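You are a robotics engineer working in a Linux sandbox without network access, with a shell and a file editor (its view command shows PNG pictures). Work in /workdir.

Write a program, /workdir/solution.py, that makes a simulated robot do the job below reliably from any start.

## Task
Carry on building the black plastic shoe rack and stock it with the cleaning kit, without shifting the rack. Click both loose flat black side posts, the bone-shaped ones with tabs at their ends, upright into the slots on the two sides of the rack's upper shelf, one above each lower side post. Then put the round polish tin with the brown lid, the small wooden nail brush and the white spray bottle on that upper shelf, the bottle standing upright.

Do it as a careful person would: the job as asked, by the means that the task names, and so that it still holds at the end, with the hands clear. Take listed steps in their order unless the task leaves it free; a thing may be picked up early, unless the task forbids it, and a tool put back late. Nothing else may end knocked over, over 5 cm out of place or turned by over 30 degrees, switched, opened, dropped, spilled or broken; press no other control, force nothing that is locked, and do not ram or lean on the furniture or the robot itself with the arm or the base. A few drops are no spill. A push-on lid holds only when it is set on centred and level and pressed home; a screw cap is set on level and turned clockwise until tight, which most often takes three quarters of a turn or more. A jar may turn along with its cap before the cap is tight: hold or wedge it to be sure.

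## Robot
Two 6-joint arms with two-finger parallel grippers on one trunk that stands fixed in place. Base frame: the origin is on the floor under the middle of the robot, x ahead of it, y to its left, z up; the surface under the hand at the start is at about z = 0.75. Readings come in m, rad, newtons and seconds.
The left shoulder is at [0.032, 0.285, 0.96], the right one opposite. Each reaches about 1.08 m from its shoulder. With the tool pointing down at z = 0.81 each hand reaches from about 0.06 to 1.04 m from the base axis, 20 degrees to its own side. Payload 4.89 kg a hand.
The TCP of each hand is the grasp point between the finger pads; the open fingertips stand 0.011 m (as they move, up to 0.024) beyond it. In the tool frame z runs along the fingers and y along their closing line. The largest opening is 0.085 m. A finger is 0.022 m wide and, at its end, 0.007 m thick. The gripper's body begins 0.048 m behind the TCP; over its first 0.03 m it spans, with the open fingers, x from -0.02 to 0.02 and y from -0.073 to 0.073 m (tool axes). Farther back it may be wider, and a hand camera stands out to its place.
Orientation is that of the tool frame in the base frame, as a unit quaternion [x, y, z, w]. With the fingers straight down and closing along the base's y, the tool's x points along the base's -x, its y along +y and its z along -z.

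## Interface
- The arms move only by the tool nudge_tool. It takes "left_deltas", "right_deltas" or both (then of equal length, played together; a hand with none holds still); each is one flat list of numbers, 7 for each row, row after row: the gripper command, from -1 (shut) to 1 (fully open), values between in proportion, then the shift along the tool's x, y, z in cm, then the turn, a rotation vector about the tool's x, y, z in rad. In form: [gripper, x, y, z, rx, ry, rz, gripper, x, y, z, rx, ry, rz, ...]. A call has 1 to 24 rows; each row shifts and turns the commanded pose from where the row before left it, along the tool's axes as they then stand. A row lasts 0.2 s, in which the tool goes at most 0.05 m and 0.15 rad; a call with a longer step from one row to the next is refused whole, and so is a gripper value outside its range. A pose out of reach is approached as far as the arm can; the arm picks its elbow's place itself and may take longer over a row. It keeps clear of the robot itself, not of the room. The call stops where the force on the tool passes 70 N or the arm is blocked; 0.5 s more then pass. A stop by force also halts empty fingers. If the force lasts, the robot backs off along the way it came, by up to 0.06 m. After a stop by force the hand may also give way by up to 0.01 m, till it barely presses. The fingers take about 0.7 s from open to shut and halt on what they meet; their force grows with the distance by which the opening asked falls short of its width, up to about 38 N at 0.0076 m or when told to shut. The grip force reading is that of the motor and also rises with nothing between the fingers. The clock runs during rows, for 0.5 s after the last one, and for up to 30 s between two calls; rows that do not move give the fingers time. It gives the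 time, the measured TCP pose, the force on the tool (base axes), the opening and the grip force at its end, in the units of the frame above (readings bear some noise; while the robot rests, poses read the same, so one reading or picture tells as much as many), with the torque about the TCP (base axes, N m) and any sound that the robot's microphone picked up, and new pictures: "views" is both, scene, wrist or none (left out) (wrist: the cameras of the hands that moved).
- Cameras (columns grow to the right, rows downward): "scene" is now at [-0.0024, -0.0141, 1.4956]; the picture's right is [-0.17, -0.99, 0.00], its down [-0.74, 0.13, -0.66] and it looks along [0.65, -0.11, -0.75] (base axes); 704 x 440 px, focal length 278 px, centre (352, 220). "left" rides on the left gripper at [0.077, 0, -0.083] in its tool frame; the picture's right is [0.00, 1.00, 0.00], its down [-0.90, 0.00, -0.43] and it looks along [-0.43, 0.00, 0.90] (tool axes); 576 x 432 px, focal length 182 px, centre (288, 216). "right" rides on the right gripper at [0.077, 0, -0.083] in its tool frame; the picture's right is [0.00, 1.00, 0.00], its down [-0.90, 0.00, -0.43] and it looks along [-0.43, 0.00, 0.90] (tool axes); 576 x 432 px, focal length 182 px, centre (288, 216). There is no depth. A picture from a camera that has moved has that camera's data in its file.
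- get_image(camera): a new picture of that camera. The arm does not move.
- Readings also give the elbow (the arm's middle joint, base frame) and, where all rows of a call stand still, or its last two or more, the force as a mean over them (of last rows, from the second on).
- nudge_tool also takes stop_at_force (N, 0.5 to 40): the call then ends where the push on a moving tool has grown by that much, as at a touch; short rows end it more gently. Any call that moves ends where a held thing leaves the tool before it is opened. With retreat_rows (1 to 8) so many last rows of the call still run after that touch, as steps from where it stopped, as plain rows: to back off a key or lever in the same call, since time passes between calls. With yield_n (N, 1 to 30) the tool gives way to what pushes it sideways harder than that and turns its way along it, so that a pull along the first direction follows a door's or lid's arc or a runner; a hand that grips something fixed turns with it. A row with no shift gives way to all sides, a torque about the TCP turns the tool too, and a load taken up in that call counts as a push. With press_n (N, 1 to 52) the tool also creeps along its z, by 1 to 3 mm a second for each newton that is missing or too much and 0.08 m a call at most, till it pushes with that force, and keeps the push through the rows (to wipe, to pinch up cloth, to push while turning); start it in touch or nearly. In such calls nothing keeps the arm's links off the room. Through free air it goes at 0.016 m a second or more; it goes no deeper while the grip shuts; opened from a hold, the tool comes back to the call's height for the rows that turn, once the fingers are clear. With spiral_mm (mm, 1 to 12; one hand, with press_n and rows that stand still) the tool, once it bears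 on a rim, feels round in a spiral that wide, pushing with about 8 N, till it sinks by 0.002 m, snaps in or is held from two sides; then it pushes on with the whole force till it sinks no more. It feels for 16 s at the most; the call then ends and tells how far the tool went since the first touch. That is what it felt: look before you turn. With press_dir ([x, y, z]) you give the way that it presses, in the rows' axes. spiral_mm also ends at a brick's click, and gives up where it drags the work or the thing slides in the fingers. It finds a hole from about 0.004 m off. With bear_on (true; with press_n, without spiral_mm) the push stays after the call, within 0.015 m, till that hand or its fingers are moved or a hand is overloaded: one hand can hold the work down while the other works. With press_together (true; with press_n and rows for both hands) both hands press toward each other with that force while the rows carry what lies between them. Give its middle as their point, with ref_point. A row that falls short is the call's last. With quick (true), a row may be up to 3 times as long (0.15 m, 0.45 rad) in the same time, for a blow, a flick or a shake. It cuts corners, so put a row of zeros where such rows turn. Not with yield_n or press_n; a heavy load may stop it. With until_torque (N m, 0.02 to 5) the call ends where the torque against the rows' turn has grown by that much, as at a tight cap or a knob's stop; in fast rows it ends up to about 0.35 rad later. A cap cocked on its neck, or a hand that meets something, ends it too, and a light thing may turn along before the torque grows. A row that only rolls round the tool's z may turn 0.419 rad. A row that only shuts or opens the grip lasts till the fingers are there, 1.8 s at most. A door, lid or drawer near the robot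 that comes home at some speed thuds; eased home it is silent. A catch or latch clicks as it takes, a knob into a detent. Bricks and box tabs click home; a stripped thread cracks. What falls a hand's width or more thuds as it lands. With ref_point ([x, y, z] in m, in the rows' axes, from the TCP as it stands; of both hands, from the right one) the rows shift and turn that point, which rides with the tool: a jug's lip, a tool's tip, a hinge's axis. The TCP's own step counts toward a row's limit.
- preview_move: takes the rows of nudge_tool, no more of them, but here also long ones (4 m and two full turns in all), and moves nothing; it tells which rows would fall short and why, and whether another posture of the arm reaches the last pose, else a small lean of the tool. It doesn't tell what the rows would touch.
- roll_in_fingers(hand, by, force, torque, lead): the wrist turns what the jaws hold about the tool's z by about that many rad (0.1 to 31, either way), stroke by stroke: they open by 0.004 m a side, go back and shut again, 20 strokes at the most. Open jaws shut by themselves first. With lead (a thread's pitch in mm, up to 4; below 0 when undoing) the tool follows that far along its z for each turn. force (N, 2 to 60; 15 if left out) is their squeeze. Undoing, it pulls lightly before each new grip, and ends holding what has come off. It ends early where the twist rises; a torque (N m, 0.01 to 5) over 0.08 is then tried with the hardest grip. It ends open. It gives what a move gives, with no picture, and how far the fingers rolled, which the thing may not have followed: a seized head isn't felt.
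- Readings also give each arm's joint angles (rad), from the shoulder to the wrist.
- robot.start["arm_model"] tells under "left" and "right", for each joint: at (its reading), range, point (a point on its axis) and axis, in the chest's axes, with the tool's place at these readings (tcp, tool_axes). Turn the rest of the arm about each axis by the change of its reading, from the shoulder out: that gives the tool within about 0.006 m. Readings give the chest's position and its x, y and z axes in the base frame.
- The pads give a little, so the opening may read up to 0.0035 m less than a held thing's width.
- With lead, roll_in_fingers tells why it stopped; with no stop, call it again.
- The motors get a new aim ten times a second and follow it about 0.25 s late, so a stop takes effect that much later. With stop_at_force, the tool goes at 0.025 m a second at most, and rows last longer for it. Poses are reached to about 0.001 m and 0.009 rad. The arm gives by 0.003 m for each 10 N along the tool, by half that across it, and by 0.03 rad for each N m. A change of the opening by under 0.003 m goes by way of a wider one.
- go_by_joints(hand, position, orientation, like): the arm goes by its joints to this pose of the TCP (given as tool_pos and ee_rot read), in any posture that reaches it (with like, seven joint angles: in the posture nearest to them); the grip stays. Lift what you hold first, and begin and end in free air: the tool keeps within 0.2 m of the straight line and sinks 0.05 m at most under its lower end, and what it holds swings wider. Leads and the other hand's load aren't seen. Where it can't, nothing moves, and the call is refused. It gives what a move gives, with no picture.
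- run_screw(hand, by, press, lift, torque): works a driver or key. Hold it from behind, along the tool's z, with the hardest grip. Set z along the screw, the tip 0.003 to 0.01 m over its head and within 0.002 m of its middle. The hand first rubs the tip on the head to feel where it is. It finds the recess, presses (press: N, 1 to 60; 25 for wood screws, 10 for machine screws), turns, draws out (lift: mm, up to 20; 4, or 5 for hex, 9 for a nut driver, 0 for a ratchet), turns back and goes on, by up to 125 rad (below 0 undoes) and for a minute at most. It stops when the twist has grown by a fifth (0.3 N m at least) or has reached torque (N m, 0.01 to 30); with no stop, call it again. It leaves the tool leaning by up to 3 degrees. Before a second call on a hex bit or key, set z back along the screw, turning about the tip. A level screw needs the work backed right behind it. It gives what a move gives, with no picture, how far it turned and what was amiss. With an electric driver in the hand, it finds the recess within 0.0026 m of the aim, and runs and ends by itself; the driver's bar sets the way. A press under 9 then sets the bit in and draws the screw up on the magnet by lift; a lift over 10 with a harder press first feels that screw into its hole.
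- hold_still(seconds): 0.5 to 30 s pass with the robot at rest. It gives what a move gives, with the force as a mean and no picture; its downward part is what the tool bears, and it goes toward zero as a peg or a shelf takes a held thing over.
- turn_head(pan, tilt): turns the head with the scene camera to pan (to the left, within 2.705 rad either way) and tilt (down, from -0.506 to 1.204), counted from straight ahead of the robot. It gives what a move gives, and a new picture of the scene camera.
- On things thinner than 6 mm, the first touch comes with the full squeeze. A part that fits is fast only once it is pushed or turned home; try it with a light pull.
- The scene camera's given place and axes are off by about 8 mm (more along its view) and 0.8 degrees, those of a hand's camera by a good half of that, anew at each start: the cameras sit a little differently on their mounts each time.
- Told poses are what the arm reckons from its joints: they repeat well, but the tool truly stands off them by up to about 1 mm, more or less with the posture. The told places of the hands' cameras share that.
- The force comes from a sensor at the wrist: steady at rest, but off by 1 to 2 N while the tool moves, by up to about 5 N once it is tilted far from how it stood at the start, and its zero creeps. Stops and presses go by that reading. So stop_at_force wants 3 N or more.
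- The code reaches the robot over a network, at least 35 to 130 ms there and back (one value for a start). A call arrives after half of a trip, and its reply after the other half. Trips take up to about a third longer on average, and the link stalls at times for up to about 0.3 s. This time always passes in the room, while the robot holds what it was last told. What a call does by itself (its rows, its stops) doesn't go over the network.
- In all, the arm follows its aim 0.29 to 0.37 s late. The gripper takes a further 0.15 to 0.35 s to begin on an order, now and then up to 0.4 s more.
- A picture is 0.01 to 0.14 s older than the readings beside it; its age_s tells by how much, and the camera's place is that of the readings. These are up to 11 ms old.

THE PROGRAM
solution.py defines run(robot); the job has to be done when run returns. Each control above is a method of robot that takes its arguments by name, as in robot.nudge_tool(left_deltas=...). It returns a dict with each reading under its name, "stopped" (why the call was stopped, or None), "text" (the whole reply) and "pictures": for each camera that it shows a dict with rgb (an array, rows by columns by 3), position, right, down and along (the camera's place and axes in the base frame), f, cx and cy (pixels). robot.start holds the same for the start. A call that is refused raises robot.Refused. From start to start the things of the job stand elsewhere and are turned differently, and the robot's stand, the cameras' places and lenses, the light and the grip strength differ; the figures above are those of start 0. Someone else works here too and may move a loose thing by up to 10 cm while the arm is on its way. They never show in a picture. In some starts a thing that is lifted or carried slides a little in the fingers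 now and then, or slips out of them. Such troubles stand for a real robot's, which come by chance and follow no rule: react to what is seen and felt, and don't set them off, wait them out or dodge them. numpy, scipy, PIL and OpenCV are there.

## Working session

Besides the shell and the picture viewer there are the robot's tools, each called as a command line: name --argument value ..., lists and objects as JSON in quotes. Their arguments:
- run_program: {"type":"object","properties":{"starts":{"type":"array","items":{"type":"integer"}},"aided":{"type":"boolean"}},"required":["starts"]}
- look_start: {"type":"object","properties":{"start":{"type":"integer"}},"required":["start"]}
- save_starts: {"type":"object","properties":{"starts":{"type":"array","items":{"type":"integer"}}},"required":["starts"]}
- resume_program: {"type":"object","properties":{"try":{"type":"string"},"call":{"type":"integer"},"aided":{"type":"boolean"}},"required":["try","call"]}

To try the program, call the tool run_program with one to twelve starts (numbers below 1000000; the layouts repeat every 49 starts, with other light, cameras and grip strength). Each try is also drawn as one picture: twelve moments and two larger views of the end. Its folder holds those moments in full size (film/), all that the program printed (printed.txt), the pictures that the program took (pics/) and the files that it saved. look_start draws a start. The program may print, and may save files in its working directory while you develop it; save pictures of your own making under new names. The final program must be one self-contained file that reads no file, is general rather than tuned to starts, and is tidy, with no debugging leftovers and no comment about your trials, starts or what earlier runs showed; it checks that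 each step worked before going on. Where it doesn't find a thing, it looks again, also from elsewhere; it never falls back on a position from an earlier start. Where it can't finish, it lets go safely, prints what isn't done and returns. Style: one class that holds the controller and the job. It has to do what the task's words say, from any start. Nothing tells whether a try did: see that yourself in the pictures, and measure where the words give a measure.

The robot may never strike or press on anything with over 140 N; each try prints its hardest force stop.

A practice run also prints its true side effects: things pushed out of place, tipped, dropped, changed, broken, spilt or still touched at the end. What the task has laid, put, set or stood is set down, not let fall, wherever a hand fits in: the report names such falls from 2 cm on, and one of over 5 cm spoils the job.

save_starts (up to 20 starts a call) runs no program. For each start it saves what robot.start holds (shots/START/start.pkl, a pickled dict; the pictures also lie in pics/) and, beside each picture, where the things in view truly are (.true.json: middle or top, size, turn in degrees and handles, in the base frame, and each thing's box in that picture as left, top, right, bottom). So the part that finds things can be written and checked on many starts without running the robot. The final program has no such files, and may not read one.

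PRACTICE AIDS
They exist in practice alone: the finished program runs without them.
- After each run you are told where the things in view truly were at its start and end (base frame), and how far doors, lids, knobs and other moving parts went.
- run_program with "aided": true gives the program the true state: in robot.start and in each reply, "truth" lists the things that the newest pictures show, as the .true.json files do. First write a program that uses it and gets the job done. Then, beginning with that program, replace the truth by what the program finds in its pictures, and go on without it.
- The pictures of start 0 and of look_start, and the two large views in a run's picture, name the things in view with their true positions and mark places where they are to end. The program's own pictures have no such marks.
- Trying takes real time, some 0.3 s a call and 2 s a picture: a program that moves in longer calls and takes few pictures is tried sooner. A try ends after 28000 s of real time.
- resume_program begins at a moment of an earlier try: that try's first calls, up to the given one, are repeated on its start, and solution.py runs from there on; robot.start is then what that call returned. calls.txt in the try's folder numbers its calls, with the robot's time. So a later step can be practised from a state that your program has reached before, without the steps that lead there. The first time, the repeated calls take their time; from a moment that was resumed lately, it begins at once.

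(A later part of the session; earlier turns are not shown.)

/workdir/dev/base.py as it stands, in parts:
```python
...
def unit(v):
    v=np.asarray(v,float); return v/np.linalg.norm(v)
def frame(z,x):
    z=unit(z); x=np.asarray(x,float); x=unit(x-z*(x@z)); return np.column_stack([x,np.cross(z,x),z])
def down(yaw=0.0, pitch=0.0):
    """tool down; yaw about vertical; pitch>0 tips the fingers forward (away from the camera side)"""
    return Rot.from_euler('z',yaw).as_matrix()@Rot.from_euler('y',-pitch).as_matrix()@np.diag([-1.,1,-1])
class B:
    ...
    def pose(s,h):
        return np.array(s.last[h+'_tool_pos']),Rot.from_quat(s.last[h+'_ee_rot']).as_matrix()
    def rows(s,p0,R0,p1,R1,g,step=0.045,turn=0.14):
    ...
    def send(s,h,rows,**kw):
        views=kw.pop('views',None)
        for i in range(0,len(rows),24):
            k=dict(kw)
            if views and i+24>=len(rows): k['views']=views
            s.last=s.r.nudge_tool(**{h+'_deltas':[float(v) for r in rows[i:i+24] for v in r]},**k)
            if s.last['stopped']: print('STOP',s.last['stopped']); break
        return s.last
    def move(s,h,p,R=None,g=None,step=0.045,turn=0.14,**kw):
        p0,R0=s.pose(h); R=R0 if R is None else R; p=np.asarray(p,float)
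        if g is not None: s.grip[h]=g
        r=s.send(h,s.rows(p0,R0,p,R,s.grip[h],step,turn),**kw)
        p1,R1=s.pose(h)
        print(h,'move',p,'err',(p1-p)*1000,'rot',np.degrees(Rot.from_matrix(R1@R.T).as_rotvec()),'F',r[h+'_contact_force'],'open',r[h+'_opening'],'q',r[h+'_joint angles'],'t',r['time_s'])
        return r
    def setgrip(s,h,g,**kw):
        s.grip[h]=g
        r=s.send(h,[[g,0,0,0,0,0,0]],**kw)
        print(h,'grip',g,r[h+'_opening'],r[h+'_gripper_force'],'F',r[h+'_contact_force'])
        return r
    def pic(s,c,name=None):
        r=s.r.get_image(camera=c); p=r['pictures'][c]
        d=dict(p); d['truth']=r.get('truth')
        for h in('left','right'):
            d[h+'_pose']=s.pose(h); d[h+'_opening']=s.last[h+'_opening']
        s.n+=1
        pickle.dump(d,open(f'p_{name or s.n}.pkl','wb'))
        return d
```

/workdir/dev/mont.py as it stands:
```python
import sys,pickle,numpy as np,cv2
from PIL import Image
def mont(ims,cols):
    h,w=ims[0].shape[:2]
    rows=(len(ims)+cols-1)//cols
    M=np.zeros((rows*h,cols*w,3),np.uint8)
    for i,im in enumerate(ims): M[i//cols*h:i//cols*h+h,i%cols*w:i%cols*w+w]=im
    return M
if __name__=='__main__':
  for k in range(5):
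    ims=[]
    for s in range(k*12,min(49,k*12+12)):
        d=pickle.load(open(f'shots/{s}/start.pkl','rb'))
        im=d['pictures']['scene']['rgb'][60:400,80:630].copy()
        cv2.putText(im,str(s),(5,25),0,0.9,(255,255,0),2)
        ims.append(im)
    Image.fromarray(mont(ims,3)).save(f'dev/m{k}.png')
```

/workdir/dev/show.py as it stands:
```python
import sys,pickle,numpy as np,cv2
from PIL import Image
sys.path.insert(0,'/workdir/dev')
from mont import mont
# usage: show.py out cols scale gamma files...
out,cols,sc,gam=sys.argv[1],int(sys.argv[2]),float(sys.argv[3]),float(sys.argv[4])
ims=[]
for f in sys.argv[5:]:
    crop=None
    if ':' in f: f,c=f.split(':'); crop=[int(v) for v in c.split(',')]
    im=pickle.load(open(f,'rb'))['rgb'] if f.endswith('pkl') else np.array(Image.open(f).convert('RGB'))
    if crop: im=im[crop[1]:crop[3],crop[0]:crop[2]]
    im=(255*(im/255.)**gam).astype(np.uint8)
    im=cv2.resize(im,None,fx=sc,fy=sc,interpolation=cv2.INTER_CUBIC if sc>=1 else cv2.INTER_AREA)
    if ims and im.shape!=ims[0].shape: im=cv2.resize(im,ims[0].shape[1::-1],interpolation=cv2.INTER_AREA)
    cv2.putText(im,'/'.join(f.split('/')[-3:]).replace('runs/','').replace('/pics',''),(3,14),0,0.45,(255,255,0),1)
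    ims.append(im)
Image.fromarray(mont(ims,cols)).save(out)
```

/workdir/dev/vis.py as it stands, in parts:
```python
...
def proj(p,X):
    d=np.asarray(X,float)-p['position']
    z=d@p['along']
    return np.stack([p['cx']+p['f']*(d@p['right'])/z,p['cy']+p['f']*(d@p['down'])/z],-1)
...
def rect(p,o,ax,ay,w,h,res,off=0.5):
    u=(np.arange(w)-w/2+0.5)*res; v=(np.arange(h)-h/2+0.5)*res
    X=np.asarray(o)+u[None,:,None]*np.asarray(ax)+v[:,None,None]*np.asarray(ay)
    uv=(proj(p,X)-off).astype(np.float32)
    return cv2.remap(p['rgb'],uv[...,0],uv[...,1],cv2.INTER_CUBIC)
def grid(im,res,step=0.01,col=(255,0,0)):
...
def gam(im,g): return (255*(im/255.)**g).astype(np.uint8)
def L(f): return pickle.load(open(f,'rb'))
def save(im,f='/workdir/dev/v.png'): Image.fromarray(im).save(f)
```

View /workdir/dev/v.png

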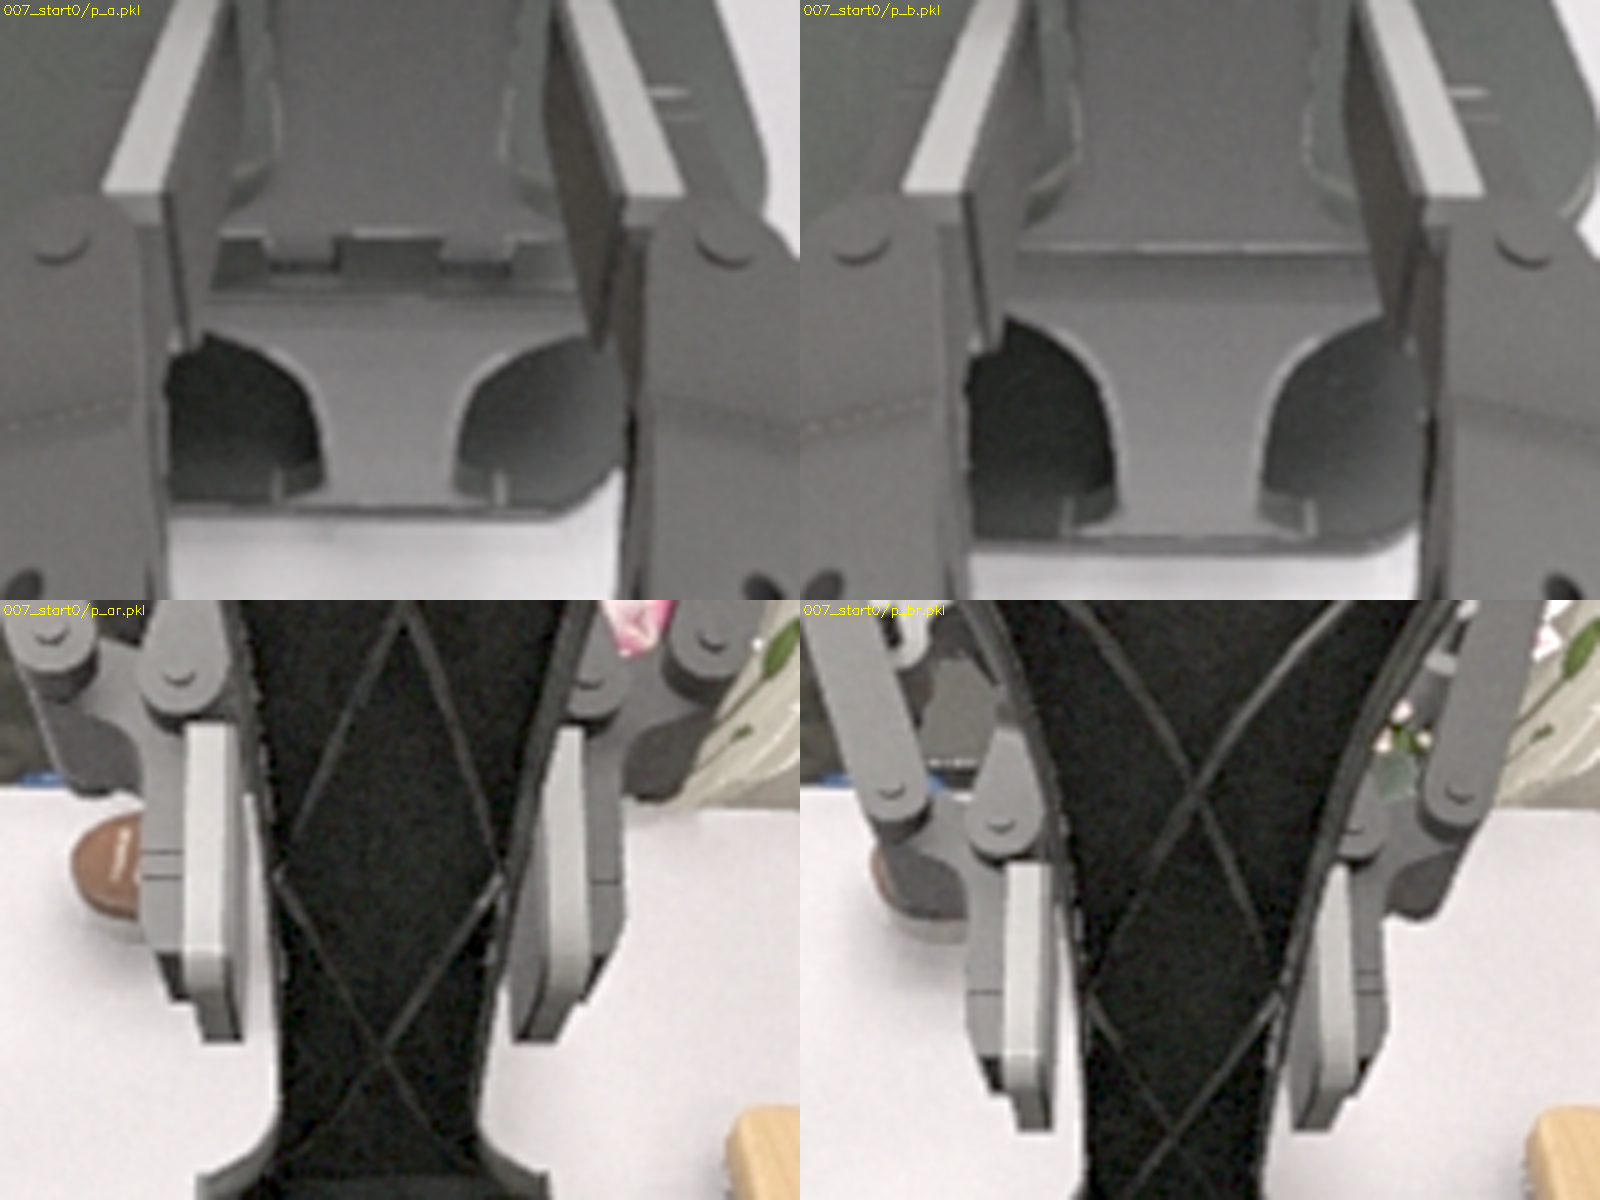

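```bash
cd /workdir; cat > dev/e5.py <<'E'
def tr(b,name):
    print('   truth',[(t['name'],t['centre'],t.get('yaw'),t.get('tilt'),t.get('now')) for t in b.last['truth'] if 'centre' in t and any(n in t['name'] for n in name.split())])
def look(b,h,cam,target,name,up=(0,0,1)):
    # camera at cam looking at target, camera mounted on top
    a=unit(np.array(target)-cam); d=np.array(up,float); d=-unit(d-a*(d@a))
    x=-0.43*a-0.9028*d; z=0.9028*a-0.43*d
    R=frame(z,x)
    b.move(h,np.array(cam)-R@[0.077,0,-0.083],R); b.pic(h,name)
def run(robot):
    b=B(robot); rad=np.radians
    # bottle views
    bo=np.array([0.496,-0.115,0.87])
    n=np.array([np.cos(rad(120)),np.sin(rad(120)),0]); l=np.array([np.cos(rad(30)),np.sin(rad(30)),0])
    b.move('right',[0.5,-0.4,1.2])
    b.move('left',[0.5,-0.115,1.10],down(0,-0.44)); b.pic('left','bo_top')
    b.move('left',[0.45,0.15,1.10],down(0,0))
    look(b,'left',bo+0.26*n+[0,0,0.08],bo+[0,0,0.0],'bo_s1',up=(0,0,1))
    b.move('left',[0.45,0.2,1.10],down(0,0))
    look(b,'right',bo-0.26*n+[0,0,0.08],bo+[0,0,0.0],'bo_s2',up=(0,0,1))
    b.move('right',[0.5,-0.4,1.2],down(0,0))
    # tin
    t=np.array([0.67,0.32,0.75])
    b.move('left',t+[0.01,0,0.07],down(0,-0.44)); b.pic('left','tin_top')
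    b.move('left',t+[0,0,0.06],down(0,0)); b.pic('left','tin_a')
    b.move('left',t+[0,0,0.018],down(0,0),stop_at_force=5); b.pic('left','tin_b')
    b.setgrip('left',-1); b.pic('left','tin_c')
    b.move('left',t+[0,0,0.05]); b.pic('left','tin_d'); tr(b,'polish')
    b.last=robot.hold_still(seconds=0.5); print(b.last['left_mean force'])
    b.move('left',t+[0,0,0.01],stop_at_force=4,step=0.01)
    b.setgrip('left',1)
    b.move('left',t+[0,0,0.15]); b.pic('left','tin_e'); tr(b,'polish')
    # brush
    t=np.array([0.958,0.113,0.75])
    b.move('left',t+[-0.04,0,0.12],down(0,0)); b.pic('left','br_a')
    b.move('left',t+[0,0,0.08],down(rad(-87),0)); b.pic('left','br_b')
    b.move('left',t+[0,0,0.035],stop_at_force=5)
    b.setgrip('left',-1); b.pic('left','br_c')
    b.move('left',t+[0,0,0.06]); b.pic('left','br_d'); tr(b,'brush')
    b.move('left',t+[0,0,0.02],stop_at_force=4,step=0.01)
    b.setgrip('left',1)
    b.move('left',t+[-0.03,0,0.12])
    b.move('left',[0.6,0.3,1.1],down(0,0))
    # bottle
    R=down(rad(30),rad(35))
    g=np.array([0.496,-0.115,0.98])
    b.move('right',g-0.1*R[:,2]+[0,0,0.03],R); b.pic('right','bo_a')
    b.move('right',g,R,stop_at_force=5); b.pic('right','bo_b')
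    b.setgrip('right',-1); b.pic('right','bo_c');b.pic('scene','bo_cs')
    b.last=robot.hold_still(seconds=0.5); print(b.last['right_mean force'])
    b.move('right',g+[0,0,0.03]); b.pic('right','bo_d'); tr(b,'spray')
    b.last=robot.hold_still(seconds=0.5); print(b.last['right_mean force'])
E
cat dev/base.py dev/e5.py > solution.py
```

```text
(no output)
```

run_program --starts '[0]' --aided true

```text
start 0: the program ran to its end; ended at 67 s after 49 calls; force stops 0; side effects: spray is still touched; picture: runs/008_start0/film.png
truly, at the start (base frame, m): middle rack shelf middle [0.842, -0.127, 0.906], turned -88.0 degrees; brown shoe polish tin middle [0.67, 0.32, 0.76], turned -90.0 degrees; middle rack shelf top [0.842, -0.127, 0.915], turned -88.0 degrees; nail brush middle [0.958, 0.113, 0.767], turned -87.0 degrees; shoe cleaner spray bottle middle [0.496, -0.115, 0.872], turned 30.0 degrees; spray trigger middle [0.473, -0.129, 0.948], turned to -0.0 degrees (shut 0.0, open 20.0); loose side post middle [0.489, 0.193, 0.754], turned -80.0 degrees
truly, at the end (base frame, m): middle rack shelf middle [0.842, -0.127, 0.906], turned -88.0 degrees; brown shoe polish tin middle [0.669, 0.32, 0.76], turned -90.0 degrees; middle rack shelf top [0.842, -0.127, 0.915], turned -88.0 degrees; nail brush middle [0.958, 0.113, 0.767], turned -87.0 degrees; shoe cleaner spray bottle middle [0.494, -0.116, 0.903], turned 30.0 degrees; spray trigger middle [0.471, -0.129, 0.979], turned to -0.0 degrees (shut 0.0, open 20.0); brown polish lid middle [0.669, 0.32, 0.769], turned -90.0 degrees; lower side post middle [0.784, -0.008, 0.832], turned -88.0 degrees; loose side post middle [0.487, -0.365, 0.754], turned 110.0 degrees; lower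 side post middle [0.791, -0.25, 0.832], turned -88.0 degrees; loose side post middle [0.489, 0.193, 0.754], turned -80.0 degrees; bottom rack shelf middle [0.841, -0.127, 0.758], turned -88.0 degrees
truly, parts that move: spray trigger turns from 0 (shut) to 20 (open) degrees: -0 at the start, -0 to -0 on the way, -0 at the end
0.054, 0.62, 0.0, 1.806, 2.426, 1.576, -0.052] t 35.0
left grip 1 0.0852 0.0 F [0.0, -0.4, 0.0]
left move [0.67 0.32 0.9 ] err [-1.1  0.5 -0.2] rot [ 0.0001 -0.1146 -0.0003] F [-0.4, -0.3, -0.6] open 0.0852 q [-0.056, 0.412, 0.0, 1.717, 2.129, 1.576, -0.052] t 38.0
   truth [('brown shoe polish tin', [0.669, 0.32, 0.76], -90.0, 0, None), ('brown polish lid', [0.669, 0.32, 0.769], -90.0, 0, None)]
left move [0.918 0.113 0.87 ] err [ 0.7 -0.2  1. ] rot [-0.1146  0.      0.2292] F [-0.2, 0.2, 0.2] open 0.0852 q [0.195, 1.347, 0.0, 0.072, 1.419, 1.569, 0.199] t 40.6
left move [0.958 0.113 0.83 ] err [-35.7   0.8  35.2] rot [-0.4332 -0.0985 75.1795] F [-0.6, -0.3, 0.2] open 0.0852 q [0.194, 1.358, 0.0, 0.068, 1.433, 1.567, -0.012] t 41.8
left move [0.958 0.113 0.785] err [-32.4   0.9  69.7] rot [-0.0236 -0.2279  0.0005] F [-0.4, -0.1, 0.1] open 0.0852 q [0.192, 1.395, 0.0, 0.019, 1.424, 1.567, -0.014] t 43.1
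left grip -1 0.0 22.3 F [-0.2, -0.2, 0.2]
left move [0.958 0.113 0.81 ] err [-29.4   1.5  37.7] rot [-0.0354 -0.3418  0.0007] F [-0.1, -0.3, 0.4] open 0.0 q [0.192, 1.4, 0.0, 0.03, 1.445, 1.567, -0.014] t 46.2
   truth [('nail brush', [0.958, 0.113, 0.767], -87.0, 0, None)]
left move [0.958 0.113 0.77 ] err [-25.    1.8  59.9] rot [-0.1493 -0.33   -0.0002] F [-0.6, -0.1, 0.2] open 0.0 q [0.19, 1.428, 0.0, 0.019, 1.47, 1.567, -0.016] t 48.0
left grip 1 0.0848 0.0 F [-0.5, -0.1, 0.1]
left move [0.928 0.113 0.87 ] err [-0.8  0.8 -0.7] rot [-0.0236 -0.2279  0.0007] F [0.2, -0.3, -0.5] open 0.0848 q [0.192, 1.379, 0.0, 0.019, 1.424, 1.567, -0.014] t 50.9
left move [0.6 0.3 1.1] err [ 1.8 -0.6  2.1] rot [-0.2292 -0.1146 -0.2292] F [0.2, -0.3, -0.5] open 0.0848 q [-0.026, 0.112, 0.0, 1.557, 1.67, 1.567, -0.03] t 53.9
right move [ 0.4463 -0.1437  1.0919] err [-1.1268 -0.3212 -0.3152] rot [-0.2749  0.2325 -0.0441] F [-0.1, 0.2, 0.7] open 0.0852 q [0.255, -0.349, 0.0, 2.243, 2.484, 1.421, -0.223] t 56.1
right move [ 0.496 -0.115  0.98 ] err [1.5 0.8 0. ] rot [ 0.2254 -0.2348 -0.0661] F [0.0, 0.1, 0.7] open 0.0852 q [0.293, -0.003, 0.0, 2.313, 2.913, 1.436, -0.188] t 61.9
right grip -1 0.0252 37.3 F [-0.1, -0.2, 0.8]
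[0.04, -0.13, 0.7]
right move [ 0.496 -0.115  1.01 ] err [-0.3  0.2  0.7] rot [-0.0038  0.1481 -0.1247] F [-0.1, 0.2, -3.3] open 0.0252 q [0.293, -0.068, 0.0, 2.272, 2.806, 1.436, -0.188] t 65.9
   truth [('shoe cleaner spray bottle', [0.494, -0.116, 0.903], 30.0, 0, None), ('spray trigger', [0.471, -0.129, 0.979], None, None, -0.0)]
[-0.09, 0.17, -3.44]
```

```bash
cd /workdir; R=runs/008_start0; cut -c1-200 $R/printed.txt | sed -n 8,20p;  python3 dev/show.py dev/v.png 3 1 1 $R/p_{bo_top,bo_s1,bo_s2,tin_top,tin_b,tin_d,br_a,bo_a,bo_c}.pkl
```

```text
left move [0.68 0.32 0.82] err [-0.7 -0.3 -0.2] rot [ 0.0368  0.1953 -0.3603] F [0.5, 0.1, 0.9] open 0.0852 q [-0.045, 0.738, 0.0, 1.347, 1.642, 1.593, -0.045] t 24.4
left move [0.67 0.32 0.81] err [ 0.1  0.4 -0.6] rot [-0.2292  0.      0.1146] F [0.2, -0.2, 0.0] open 0.0852 q [-0.058, 0.546, 0.0, 1.789, 2.335, 1.567, -0.056] t 26.0
left move [0.67  0.32  0.768] err [ 0.7  0.5 -0.1] rot [0.4584 0.1146 0.1146] F [-0.4, -0.1, 0.2] open 0.0852 q [-0.054, 0.621, 0.0, 1.805, 2.424, 1.578, -0.052] t 28.5
left grip -1 0.0776 37.9 F [0.2, 0.1, 0.3]
left move [0.67 0.32 0.8 ] err [-0.9 -0.7 -0.7] rot [0. 0. 0.] F [-0.4, -0.3, -1.0] open 0.0776 q [-0.052, 0.564, 0.0, 1.796, 2.358, 1.576, -0.051] t 31.6
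   truth [('brown shoe polish tin', [0.669, 0.319, 0.791], -90.0, 0, None), ('brown polish lid', [0.669, 0.319, 0.8], -90.0, 0, None)]
[-0.38, -0.26, -0.87]
STOP stopped in row 5 (left hand): the force on the tool changed by as much as was asked; the commanded pose now lies on the row's line, as far along as the tool got
left move [0.67 0.32 0.76] err [0.2 0.  7.8] rot [ 0.0001 -0.1146 -0.0003] F [0.3, -0.5, 1.2] open 0.0776 q [-0.054, 0.62, 0.0, 1.806, 2.426, 1.576, -0.052] t 35.0
left grip 1 0.0852 0.0 F [0.0, -0.4, 0.0]
left move [0.67 0.32 0.9 ] err [-1.1  0.5 -0.2] rot [ 0.0001 -0.1146 -0.0003] F [-0.4, -0.3, -0.6] open 0.0852 q [-0.056, 0.412, 0.0, 1.717, 2.129, 1.576, -0.052] t 38.0
   truth [('brown shoe polish tin', [0.669, 0.32, 0.76], -90.0, 0, None), ('brown polish lid', [0.669, 0.32, 0.769], -90.0, 0, None)]
left move [0.918 0.113 0.87 ] err [ 0.7 -0.2  1. ] rot [-0.1146  0.      0.2292] F [-0.2, 0.2, 0.2] open 0.0852 q [0.195, 1.347, 0.0, 0.072, 1.419, 1.569, 0.199] t 40.6
```

View /workdir/dev/v.png

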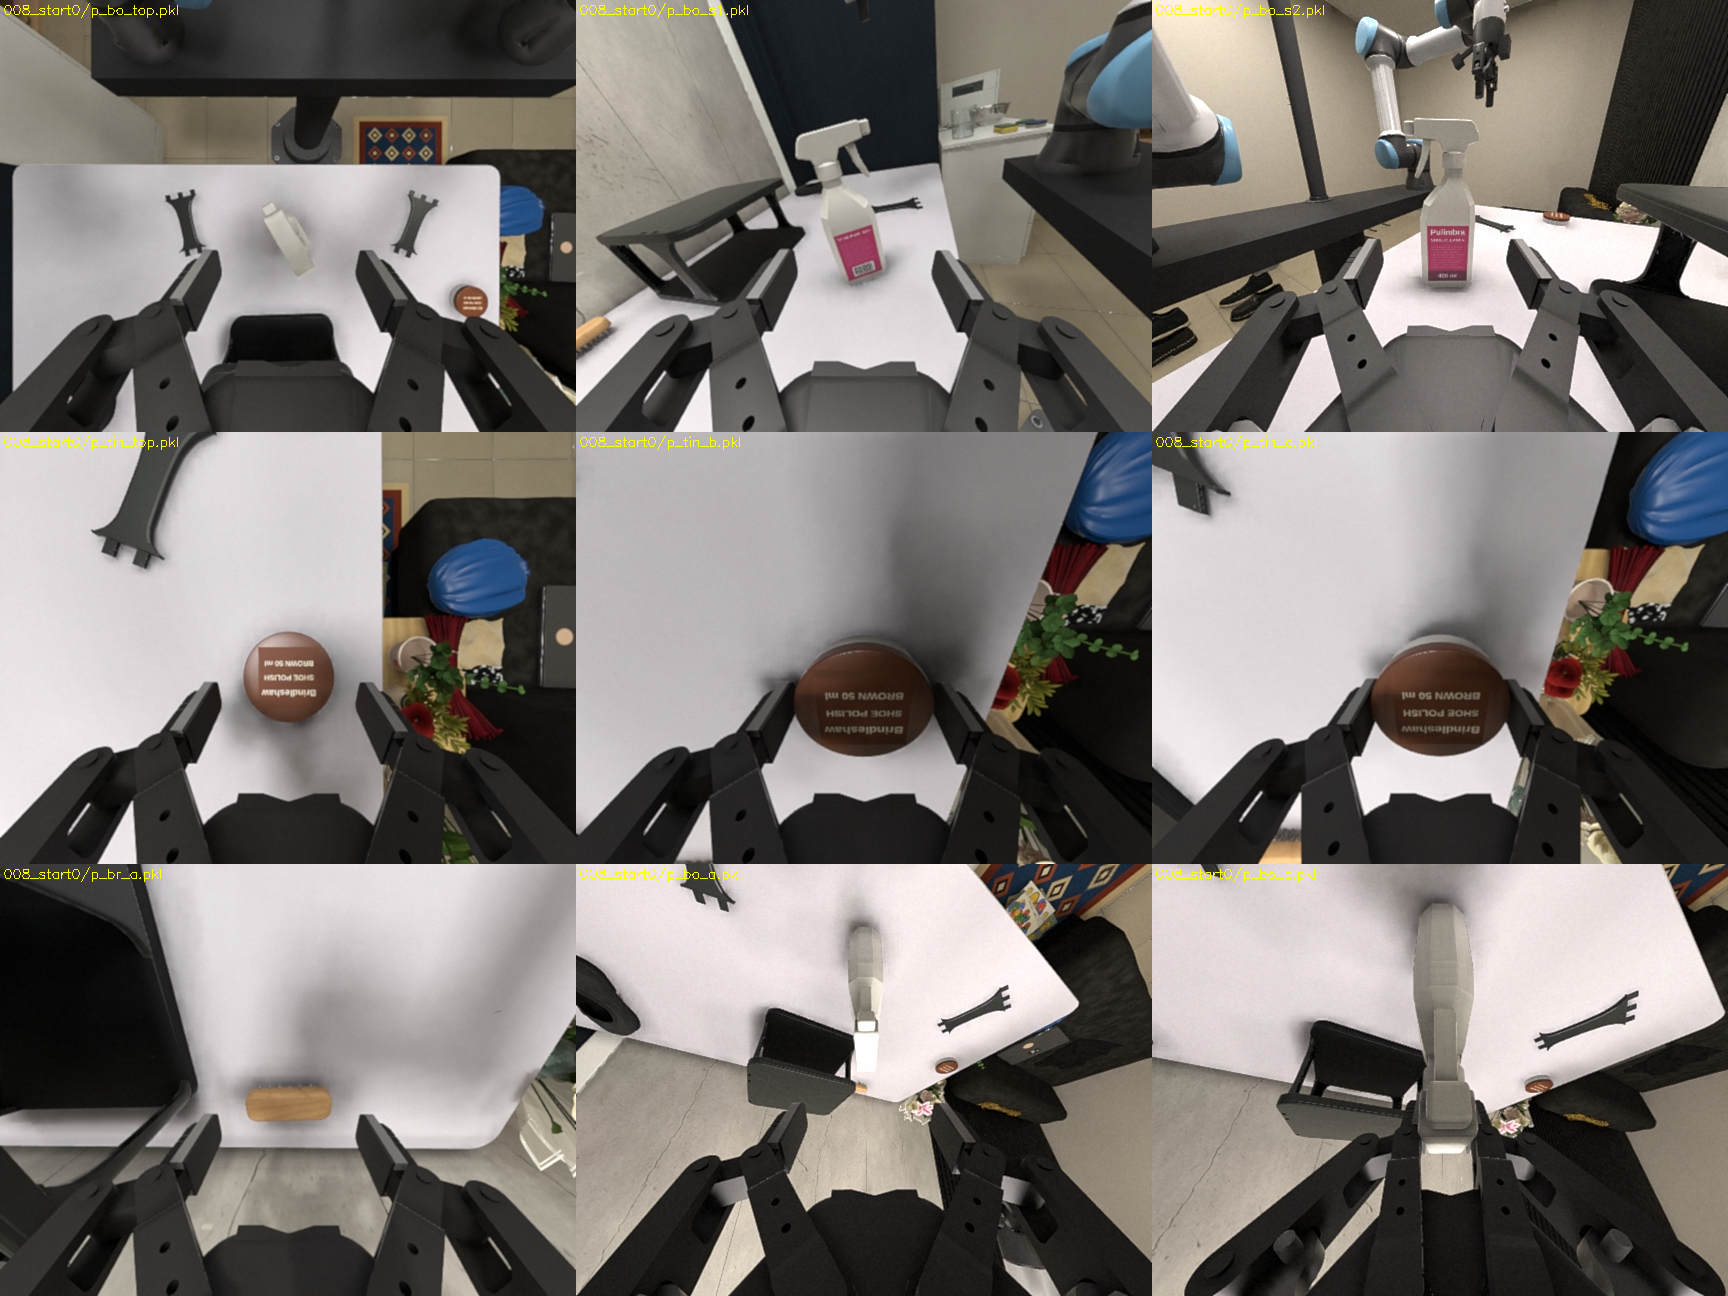

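```bash
cd /workdir/dev && cat > t1.py <<'E'
from vis import *
R='../runs/008_start0/'
a=np.radians(30); l=np.array([np.cos(a),np.sin(a),0]); n=np.array([-np.sin(a),np.cos(a),0])
bo=np.array([0.496,-0.115,0.87])
ims=[]
for f,s,o in(('bo_s1',1,0.025),('bo_s1',1,0.006),('bo_s2',-1,0.025),('bo_s2',-1,0.006)):
    p=L(R+f'p_{f}.pkl')
    ims.append(grid(gam(rect(p,bo+s*o*n,l,[0,0,-1],420,900,0.0003),1.3),0.0003))
save(np.hstack(ims))
E
python3 t1.py
```

```text
(no output)
```

View /workdir/dev/v.png

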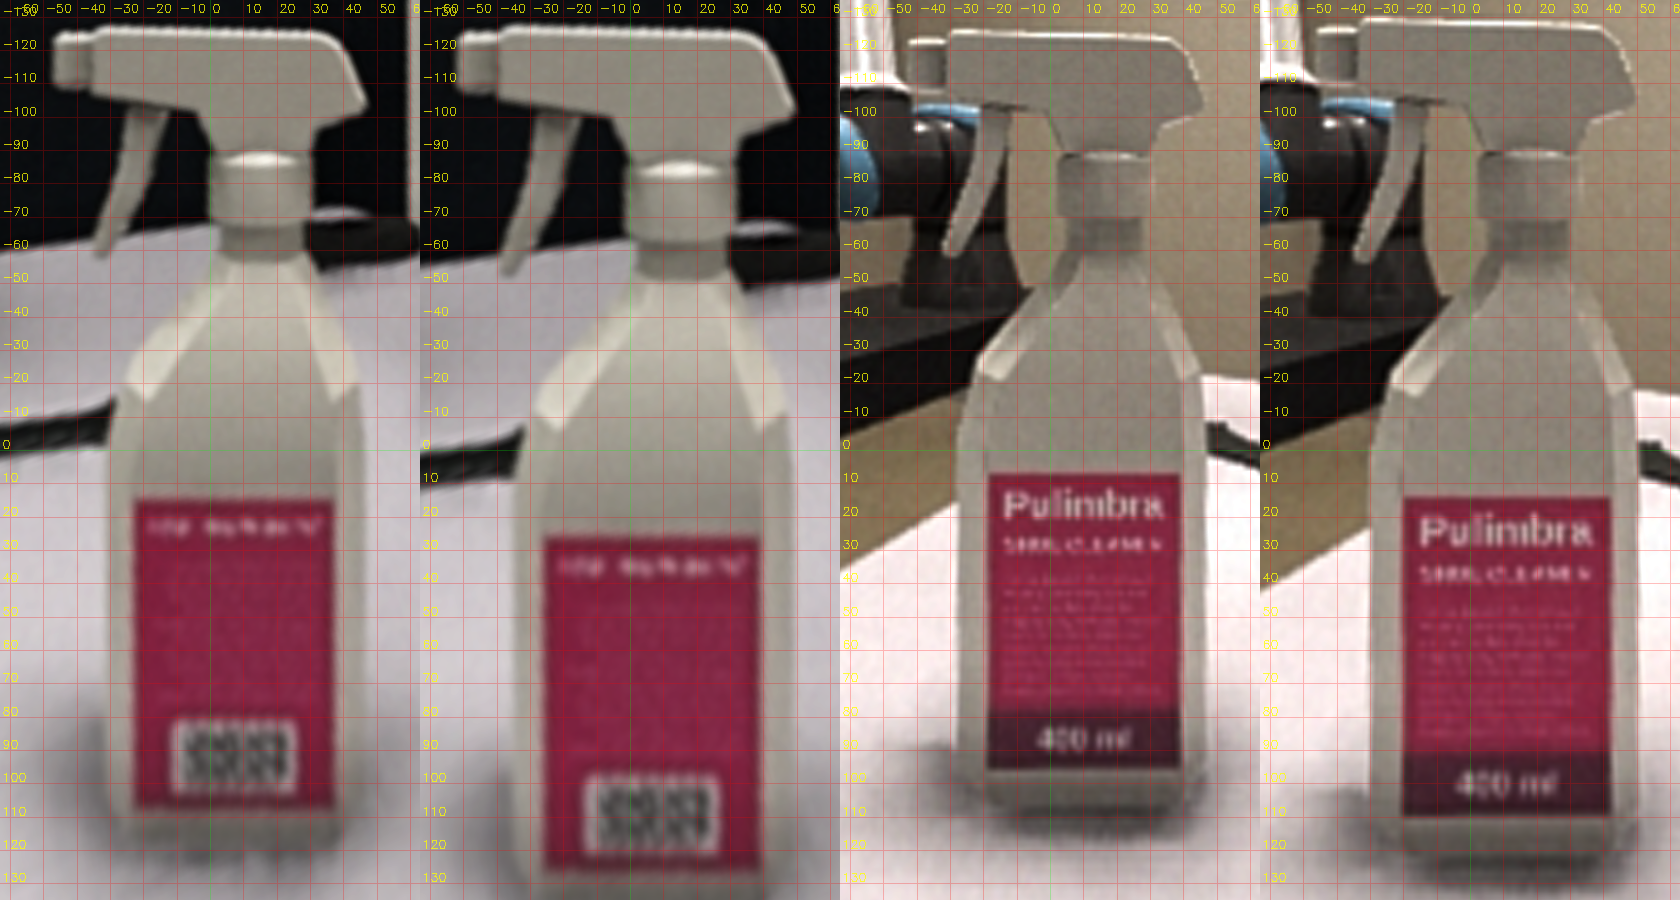

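```bash
cd /workdir; cat > dev/e6.py <<'E'
def tr(b):
    return [(t['centre'],t['yaw'],t['tilt']) for t in b.last['truth'] if 'centre' in t and ('loose' in t['name'] and t['centre'][2]>0.9 or 'middle' in t['name'])]
def run(robot):
    import io,contextlib
    b=B(robot); b.grip['left']=-1
    rad=np.radians
    al=rad(18)
    Ri=down(rad(92),-(np.pi/2-al))
    base=np.array([0.7828,0.0127,0.980])
    out=[]
    for off in [(0,-4),(0,-3),(0,-2),(0,-1.3),(0,4),(0,3),(0,2),(0,1.3),(3,0),(2,0),(1.3,0),(-3,0),(-2,0),(-1.3,0),(0,0)]:
        p=base+[off[0]/1000,off[1]/1000,0]
        with contextlib.redirect_stdout(io.StringIO()):
            b.move('left',p+[0,0,0.002],Ri,step=0.01)
            p0,_=b.pose('left')
            r=b.move('left',p-[0,0,0.009],Ri,step=0.001,stop_at_force=3)
        p1,R1=b.pose('left')
        b.last=robot.hold_still(seconds=0.5)
        print(off,'start',(p0-base)*1000,'end',(p1-base)*1000,bool(r['stopped']),b.last['left_mean force'],'heard' in r['text'])
        with contextlib.redirect_stdout(io.StringIO()):
            b.move('left',[p1[0],p1[1],base[2]+0.002],Ri,step=0.003)
    b.pic('right'); print(robot.get_image(camera='right')['truth'][0])
E
cat dev/base.py dev/e6.py > solution.py
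```

```text
(no output)
```

resume_program --try "runs/005_start0" --call 20 --aided true

```text
start 0: the program ran to its end; ended at 104 s after 62 calls; force stops 0; side effects: post left is still touched; picture: runs/009_start0/film.png
truly, at the start (base frame, m): middle rack shelf middle [0.842, -0.127, 0.906], turned -88.0 degrees; brown shoe polish tin middle [0.67, 0.32, 0.76], turned -90.0 degrees; middle rack shelf top [0.842, -0.127, 0.915], turned -88.0 degrees; nail brush middle [0.958, 0.113, 0.767], turned -87.0 degrees; shoe cleaner spray bottle middle [0.496, -0.115, 0.872], turned 30.0 degrees; spray trigger middle [0.473, -0.129, 0.948], turned to -0.0 degrees (shut 0.0, open 20.0); loose side post middle [0.489, 0.193, 0.754], turned -80.0 degrees
truly, at the end (base frame, m): middle rack shelf middle [0.841, -0.126, 0.906], turned -88.0 degrees; brown shoe polish tin middle [0.67, 0.32, 0.76], turned -90.0 degrees; middle rack shelf top [0.841, -0.126, 0.915], turned -88.0 degrees; nail brush middle [0.958, 0.113, 0.767], turned -87.0 degrees; shoe cleaner spray bottle middle [0.496, -0.115, 0.872], turned 30.0 degrees; loose side post middle [0.783, -0.008, 0.997], turned -88.0 degrees; lower side post middle [0.783, -0.007, 0.832], turned -88.0 degrees; lower side post middle [0.791, -0.249, 0.832], turned -88.0 degrees; bottom rack shelf middle [0.841, -0.126, 0.758], turned -88.0 degrees; spray trigger middle [0.473, -0.129, 0.948], turned to -0.0 degrees (shut 0.0, open 20.0); brown polish lid middle [0.67, 0.32, 0.769], turned -90.0 degrees; loose side post middle [0.487, -0.365, 0.754], turned 110.0 degrees
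truly, parts that move: spray trigger turns from 0 (shut) to 20 (open) degrees: -0 at the start, -0 to -0 on the way, -0 at the end
(0, -4) start [ 0.2 -3.6  1.9] end [ 0.2 -3.8 -0.4] True [-2.43, -3.84, 1.32] False
(0, -3) start [ 0.  -2.8  1.4] end [-0.1 -2.7 -0.5] True [-2.63, -3.49, 1.1] False
(0, -2) start [-0.1 -2.8  2.4] end [ 0.  -1.3 -8.6] False [-2.81, -3.62, 0.24] False
(0, -1.3) start [ 0.4 -1.4  2.2] end [-0.1 -1.5 -9.6] False [-2.91, -3.53, 0.32] False
(0, 4) start [-0.1  3.6  1.1] end [-0.1  3.8 -0.5] True [-2.62, -3.87, 1.01] False
(0, 3) start [-0.2  3.8  2.3] end [ 0.   3.  -0.5] True [-2.73, -3.79, 0.89] False
(0, 2) start [0.6 1.7 2.6] end [ 0.3  1.7 -0.3] True [-2.72, -3.9, 1.09] False
(0, 1.3) start [0.4 1.1 2.4] end [ 0.2  1.2 -0.9] True [-2.61, -3.51, -0.23] False
(3, 0) start [3.3 0.5 2.2] end [ 3.3  0.8 -0.5] True [-2.65, -3.51, 1.27] False
(2, 0) start [ 3.1 -0.2  2.6] end [ 1.7 -0.6 -0.4] True [-2.85, -3.5, 1.1] False
(1.3, 0) start [1.  0.5 1.9] end [ 0.7 -0.5 -8.5] False [-2.71, -3.54, 0.23] False
(-3, 0) start [-2.7  0.3  2.1] end [-2.8  0.6 -0.6] True [-2.55, -3.62, 0.8] False
(-2, 0) start [-2.1 -0.6  2. ] end [-1.7  0.3 -0.4] True [-2.8, -3.54, 0.88] False
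(-1.3, 0) start [-1.8 -0.6  2.4] end [-1.1  0.3 -8.4] False [-2.97, -3.66, 0.21] False
(0, 0) start [0.  0.1 2.5] end [-0.1  0.  -9.2] False [-2.94, -3.31, 0.43] False
{'name': 'middle rack shelf', 'centre': [0.841, -0.126, 0.906], 'size': [0.252, 0.262, 0.017], 'yaw': -88.0, 'tilt': 0, 'foot_top_z': [0.898, 0.915]}
```

```bash
cd /workdir/dev && cat > t3.py <<'E'
from vis import *
import numpy as np
from scipy.spatial.transform import Rotation as Rot
# nominal mount
Ms=[];Ps=[]
for s in range(49):
    d=L(f'../shots/{s}/start.pkl')
    for h in('left','right'):
        p=d['pictures'][h]; R=Rot.from_quat(d[h+'_ee_rot']).as_matrix()
        Ms.append(R.T@np.column_stack([p['right'],p['down'],p['along']])); Ps.append(R.T@(p['position']-d[h+'_tool_pos']))
print(np.mean(Ms,0).round(5),np.std(Ms,0).max(),np.mean(Ps,0),np.std(Ps,0))
p=L('../runs/008_start0/p_br_a.pkl'); q=L('../runs/004_start0/p_postL_c.pkl')
im=gam(q['rgb'],0.6)[230:432,0:320]
S=5
im=cv2.resize(im,None,fx=S,fy=S,interpolation=cv2.INTER_CUBIC)
M=np.mean(Ms,0); cam=dict(position=np.mean(Ps,0),right=M[:,0],down=M[:,1],along=M[:,2],f=182.5,cx=288,cy=216)
for x in(-.011,.011):
  for y in(-.0426,-.0496):
    for z in(.011,-.0265):
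        u=(proj(cam,[x,y,z])-[0,230])*S; cv2.circle(im,tuple(u.astype(int)),4,(255,0,0),-1)
for u in range(0,320,20): cv2.putText(im,str(u),(u*S,12),0,0.45,(0,0,255),1); cv2.line(im,(u*S,0),(u*S,20),(0,0,255))
for v in range(240,432,20): cv2.putText(im,str(v),(0,(v-230)*S),0,0.45,(0,0,255),1); cv2.line(im,(0,(v-230)*S),(20,(v-230)*S),(0,0,255))
save(im)
E
python3 t3.py
```

```text
[[-1.5000e-04 -9.0276e-01 -4.3013e-01]
 [ 1.0000e+00 -8.0000e-05 -1.9000e-04]
 [ 1.3000e-04 -4.3013e-01  9.0276e-01]] 0.0011032248945669072 [ 7.69701571e-02  8.61084697e-06 -8.30876071e-02] [0.00037345 0.00038895 0.00018204]
```

View /workdir/dev/v.png

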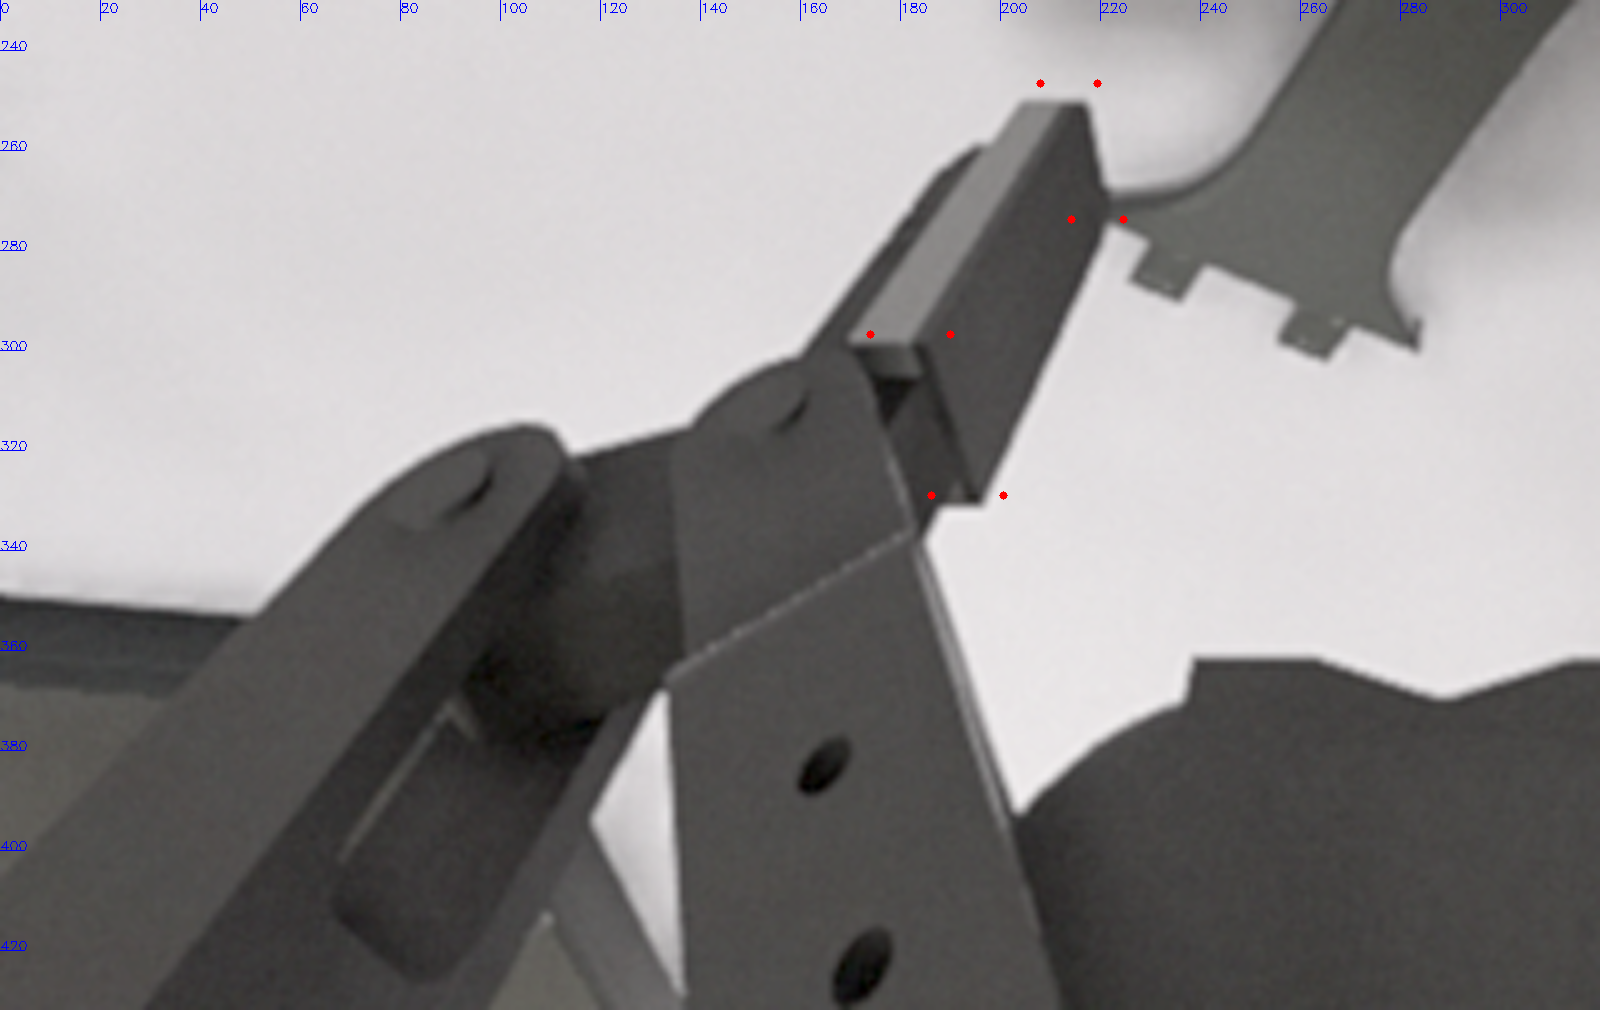

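```bash
cd /workdir; cat > dev/e7.py <<'E'
def run(robot):
    b=B(robot); b.grip['left']=-1
    p0,R0=b.pose('left')
    for k in range(8):
        b.send('left',[[-1,0,0.03,0,0,0,0]]); p,R=b.pose('left'); print(k,(R0.T@(p-p0))*1000)
    for k in range(8):
        b.send('left',[[-1,0,-0.03,0,0,0,0]]); p,R=b.pose('left'); print(k,(R0.T@(p-p0))*1000)
    for k in range(6):
        b.send('left',[[-1,0,0,-0.03,0,0,0]]); p,R=b.pose('left'); print(k,(R0.T@(p-p0))*1000)
    for k in range(3):
        b.last=robot.hold_still(seconds=1); p,R=b.pose('left'); print(k,(R0.T@(p-p0))*1000)
    r=robot.preview_move(left_deltas=[-1,0,0,-5,0,0,0]); print(r)
    r=robot.turn_head(pan=0,tilt=0.8); print(r.keys()); print({k:v for k,v in r['pictures']['scene'].items() if k!='rgb'})
    r=robot.nudge_tool(left_deltas=[-1,0,0,0,0,0,0],views='both'); print(r['pictures'].keys(), r.keys())
E
cat dev/base.py dev/e7.py > solution.py
```

```text
(no output)
```

resume_program --try "runs/005_start0" --call 20

```text
start 0: the program ran to its end; ended at 50 s after 28 calls; force stops 0; side effects: post left is still touched; picture: runs/010_start0/film.png
truly, at the start (base frame, m): middle rack shelf middle [0.842, -0.127, 0.906], turned -88.0 degrees; brown shoe polish tin middle [0.67, 0.32, 0.76], turned -90.0 degrees; middle rack shelf top [0.842, -0.127, 0.915], turned -88.0 degrees; nail brush middle [0.958, 0.113, 0.767], turned -87.0 degrees; shoe cleaner spray bottle middle [0.496, -0.115, 0.872], turned 30.0 degrees; spray trigger middle [0.473, -0.129, 0.948], turned to -0.0 degrees (shut 0.0, open 20.0); loose side post middle [0.489, 0.193, 0.754], turned -80.0 degrees
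truly, at the end (base frame, m): middle rack shelf middle [0.842, -0.127, 0.906], turned -88.0 degrees; brown shoe polish tin middle [0.67, 0.32, 0.76], turned -90.0 degrees; middle rack shelf top [0.842, -0.127, 0.915], turned -88.0 degrees; nail brush middle [0.958, 0.113, 0.767], turned -87.0 degrees; shoe cleaner spray bottle middle [0.496, -0.115, 0.872], turned 30.0 degrees; loose side post middle [0.784, -0.014, 1.015], turned -88.0 degrees; lower side post middle [0.784, -0.008, 0.832], turned -88.0 degrees; lower side post middle [0.791, -0.25, 0.832], turned -88.0 degrees; bottom rack shelf middle [0.841, -0.127, 0.758], turned -88.0 degrees; spray trigger middle [0.473, -0.129, 0.948], turned to -0.0 degrees (shut 0.0, open 20.0); brown polish lid middle [0.67, 0.32, 0.769], turned -90.0 degrees; loose side post middle [0.487, -0.365, 0.754], turned 110.0 degrees
truly, parts that move: spray trigger turns from 0 (shut) to 20 (open) degrees: -0 at the start, -0 to -0 on the way, -0 at the end
0 [ 0.0926  0.1999 -0.0382]
1 [ 0.0926  0.1999 -0.0382]
2 [-0.0143  1.0991 -0.0412]
3 [ 0.0809  1.0992 -0.0719]
4 [ 0.0809  1.0992 -0.0719]
5 [-0.311   2.1862 -0.3061]
6 [-0.1851  2.1903 -0.2418]
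7 [-0.1851  2.1903 -0.2418]
0 [-0.1851  2.1903 -0.2418]
1 [-0.1851  2.1903 -0.2418]
2 [-0.077   1.1911 -0.2351]
3 [ 0.0169  1.2911 -0.2696]
4 [ 0.0169  1.2911 -0.2696]
5 [0.2158 0.4038 0.0186]
6 [0.1207 0.4037 0.0494]
7 [0.1207 0.4037 0.0494]
0 [0.1207 0.4037 0.0494]
1 [-0.4368  0.2561 -1.0264]
2 [-0.4061  0.2601 -0.9314]
3 [-0.4061  0.2601 -0.9314]
4 [-0.015   0.1251 -1.9985]
5 [-0.1453  0.2328 -1.7506]
0 [-0.0501  0.2328 -1.7814]
1 [-0.0488  0.1329 -1.7776]
2 [-0.0488  0.1329 -1.7776]
{'stopped': None, 'text': 'every row is in reach', 'every row is in reach': '', 'pictures': {}}
dict_keys(['stopped', 'text', 'time_s', 'left_tool_pos', 'left_ee_rot', 'left_contact_force', 'left_wrist_torque', 'left_opening', 'left_gripper_force', 'left_joint angles', 'left_elbow', 'right_tool_pos', 'right_ee_rot', 'right_contact_force', 'right_wrist_torque', 'right_opening', 'right_gripper_force', 'right_joint angles', 'right_elbow', 'chest position', 'chest axes', 'head pan, tilt', 'pictures'])
{'position': array([0.0019, 0.0001, 1.5003]), 'right': array([ 0.0011, -1.    ,  0.    ]), 'down': array([-0.7173, -0.0008, -0.6967]), 'along': array([ 0.6967,  0.0007, -0.7173]), 'f': 278.1, 'cx': 352.0, 'cy': 220.0, 'age_s': 0.023}
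dict_keys(['scene', 'left']) dict_keys(['stopped', 'text', 'time_s', 'left_tool_pos', 'left_ee_rot', 'left_contact_force', 'left_mean force', 'left_wrist_torque', 'left_opening', 'left_gripper_force', 'left_joint angles', 'left_elbow', 'right_tool_pos', 'right_ee_rot', 'right_contact_force', 'right_mean force', 'right_wrist_torque', 'right_opening', 'right_gripper_force', 'right_joint angles', 'right_elbow', "left joints allow a turn about the tool's z of", 'chest position', 'chest axes', 'head pan, tilt', 'pictures'])
```

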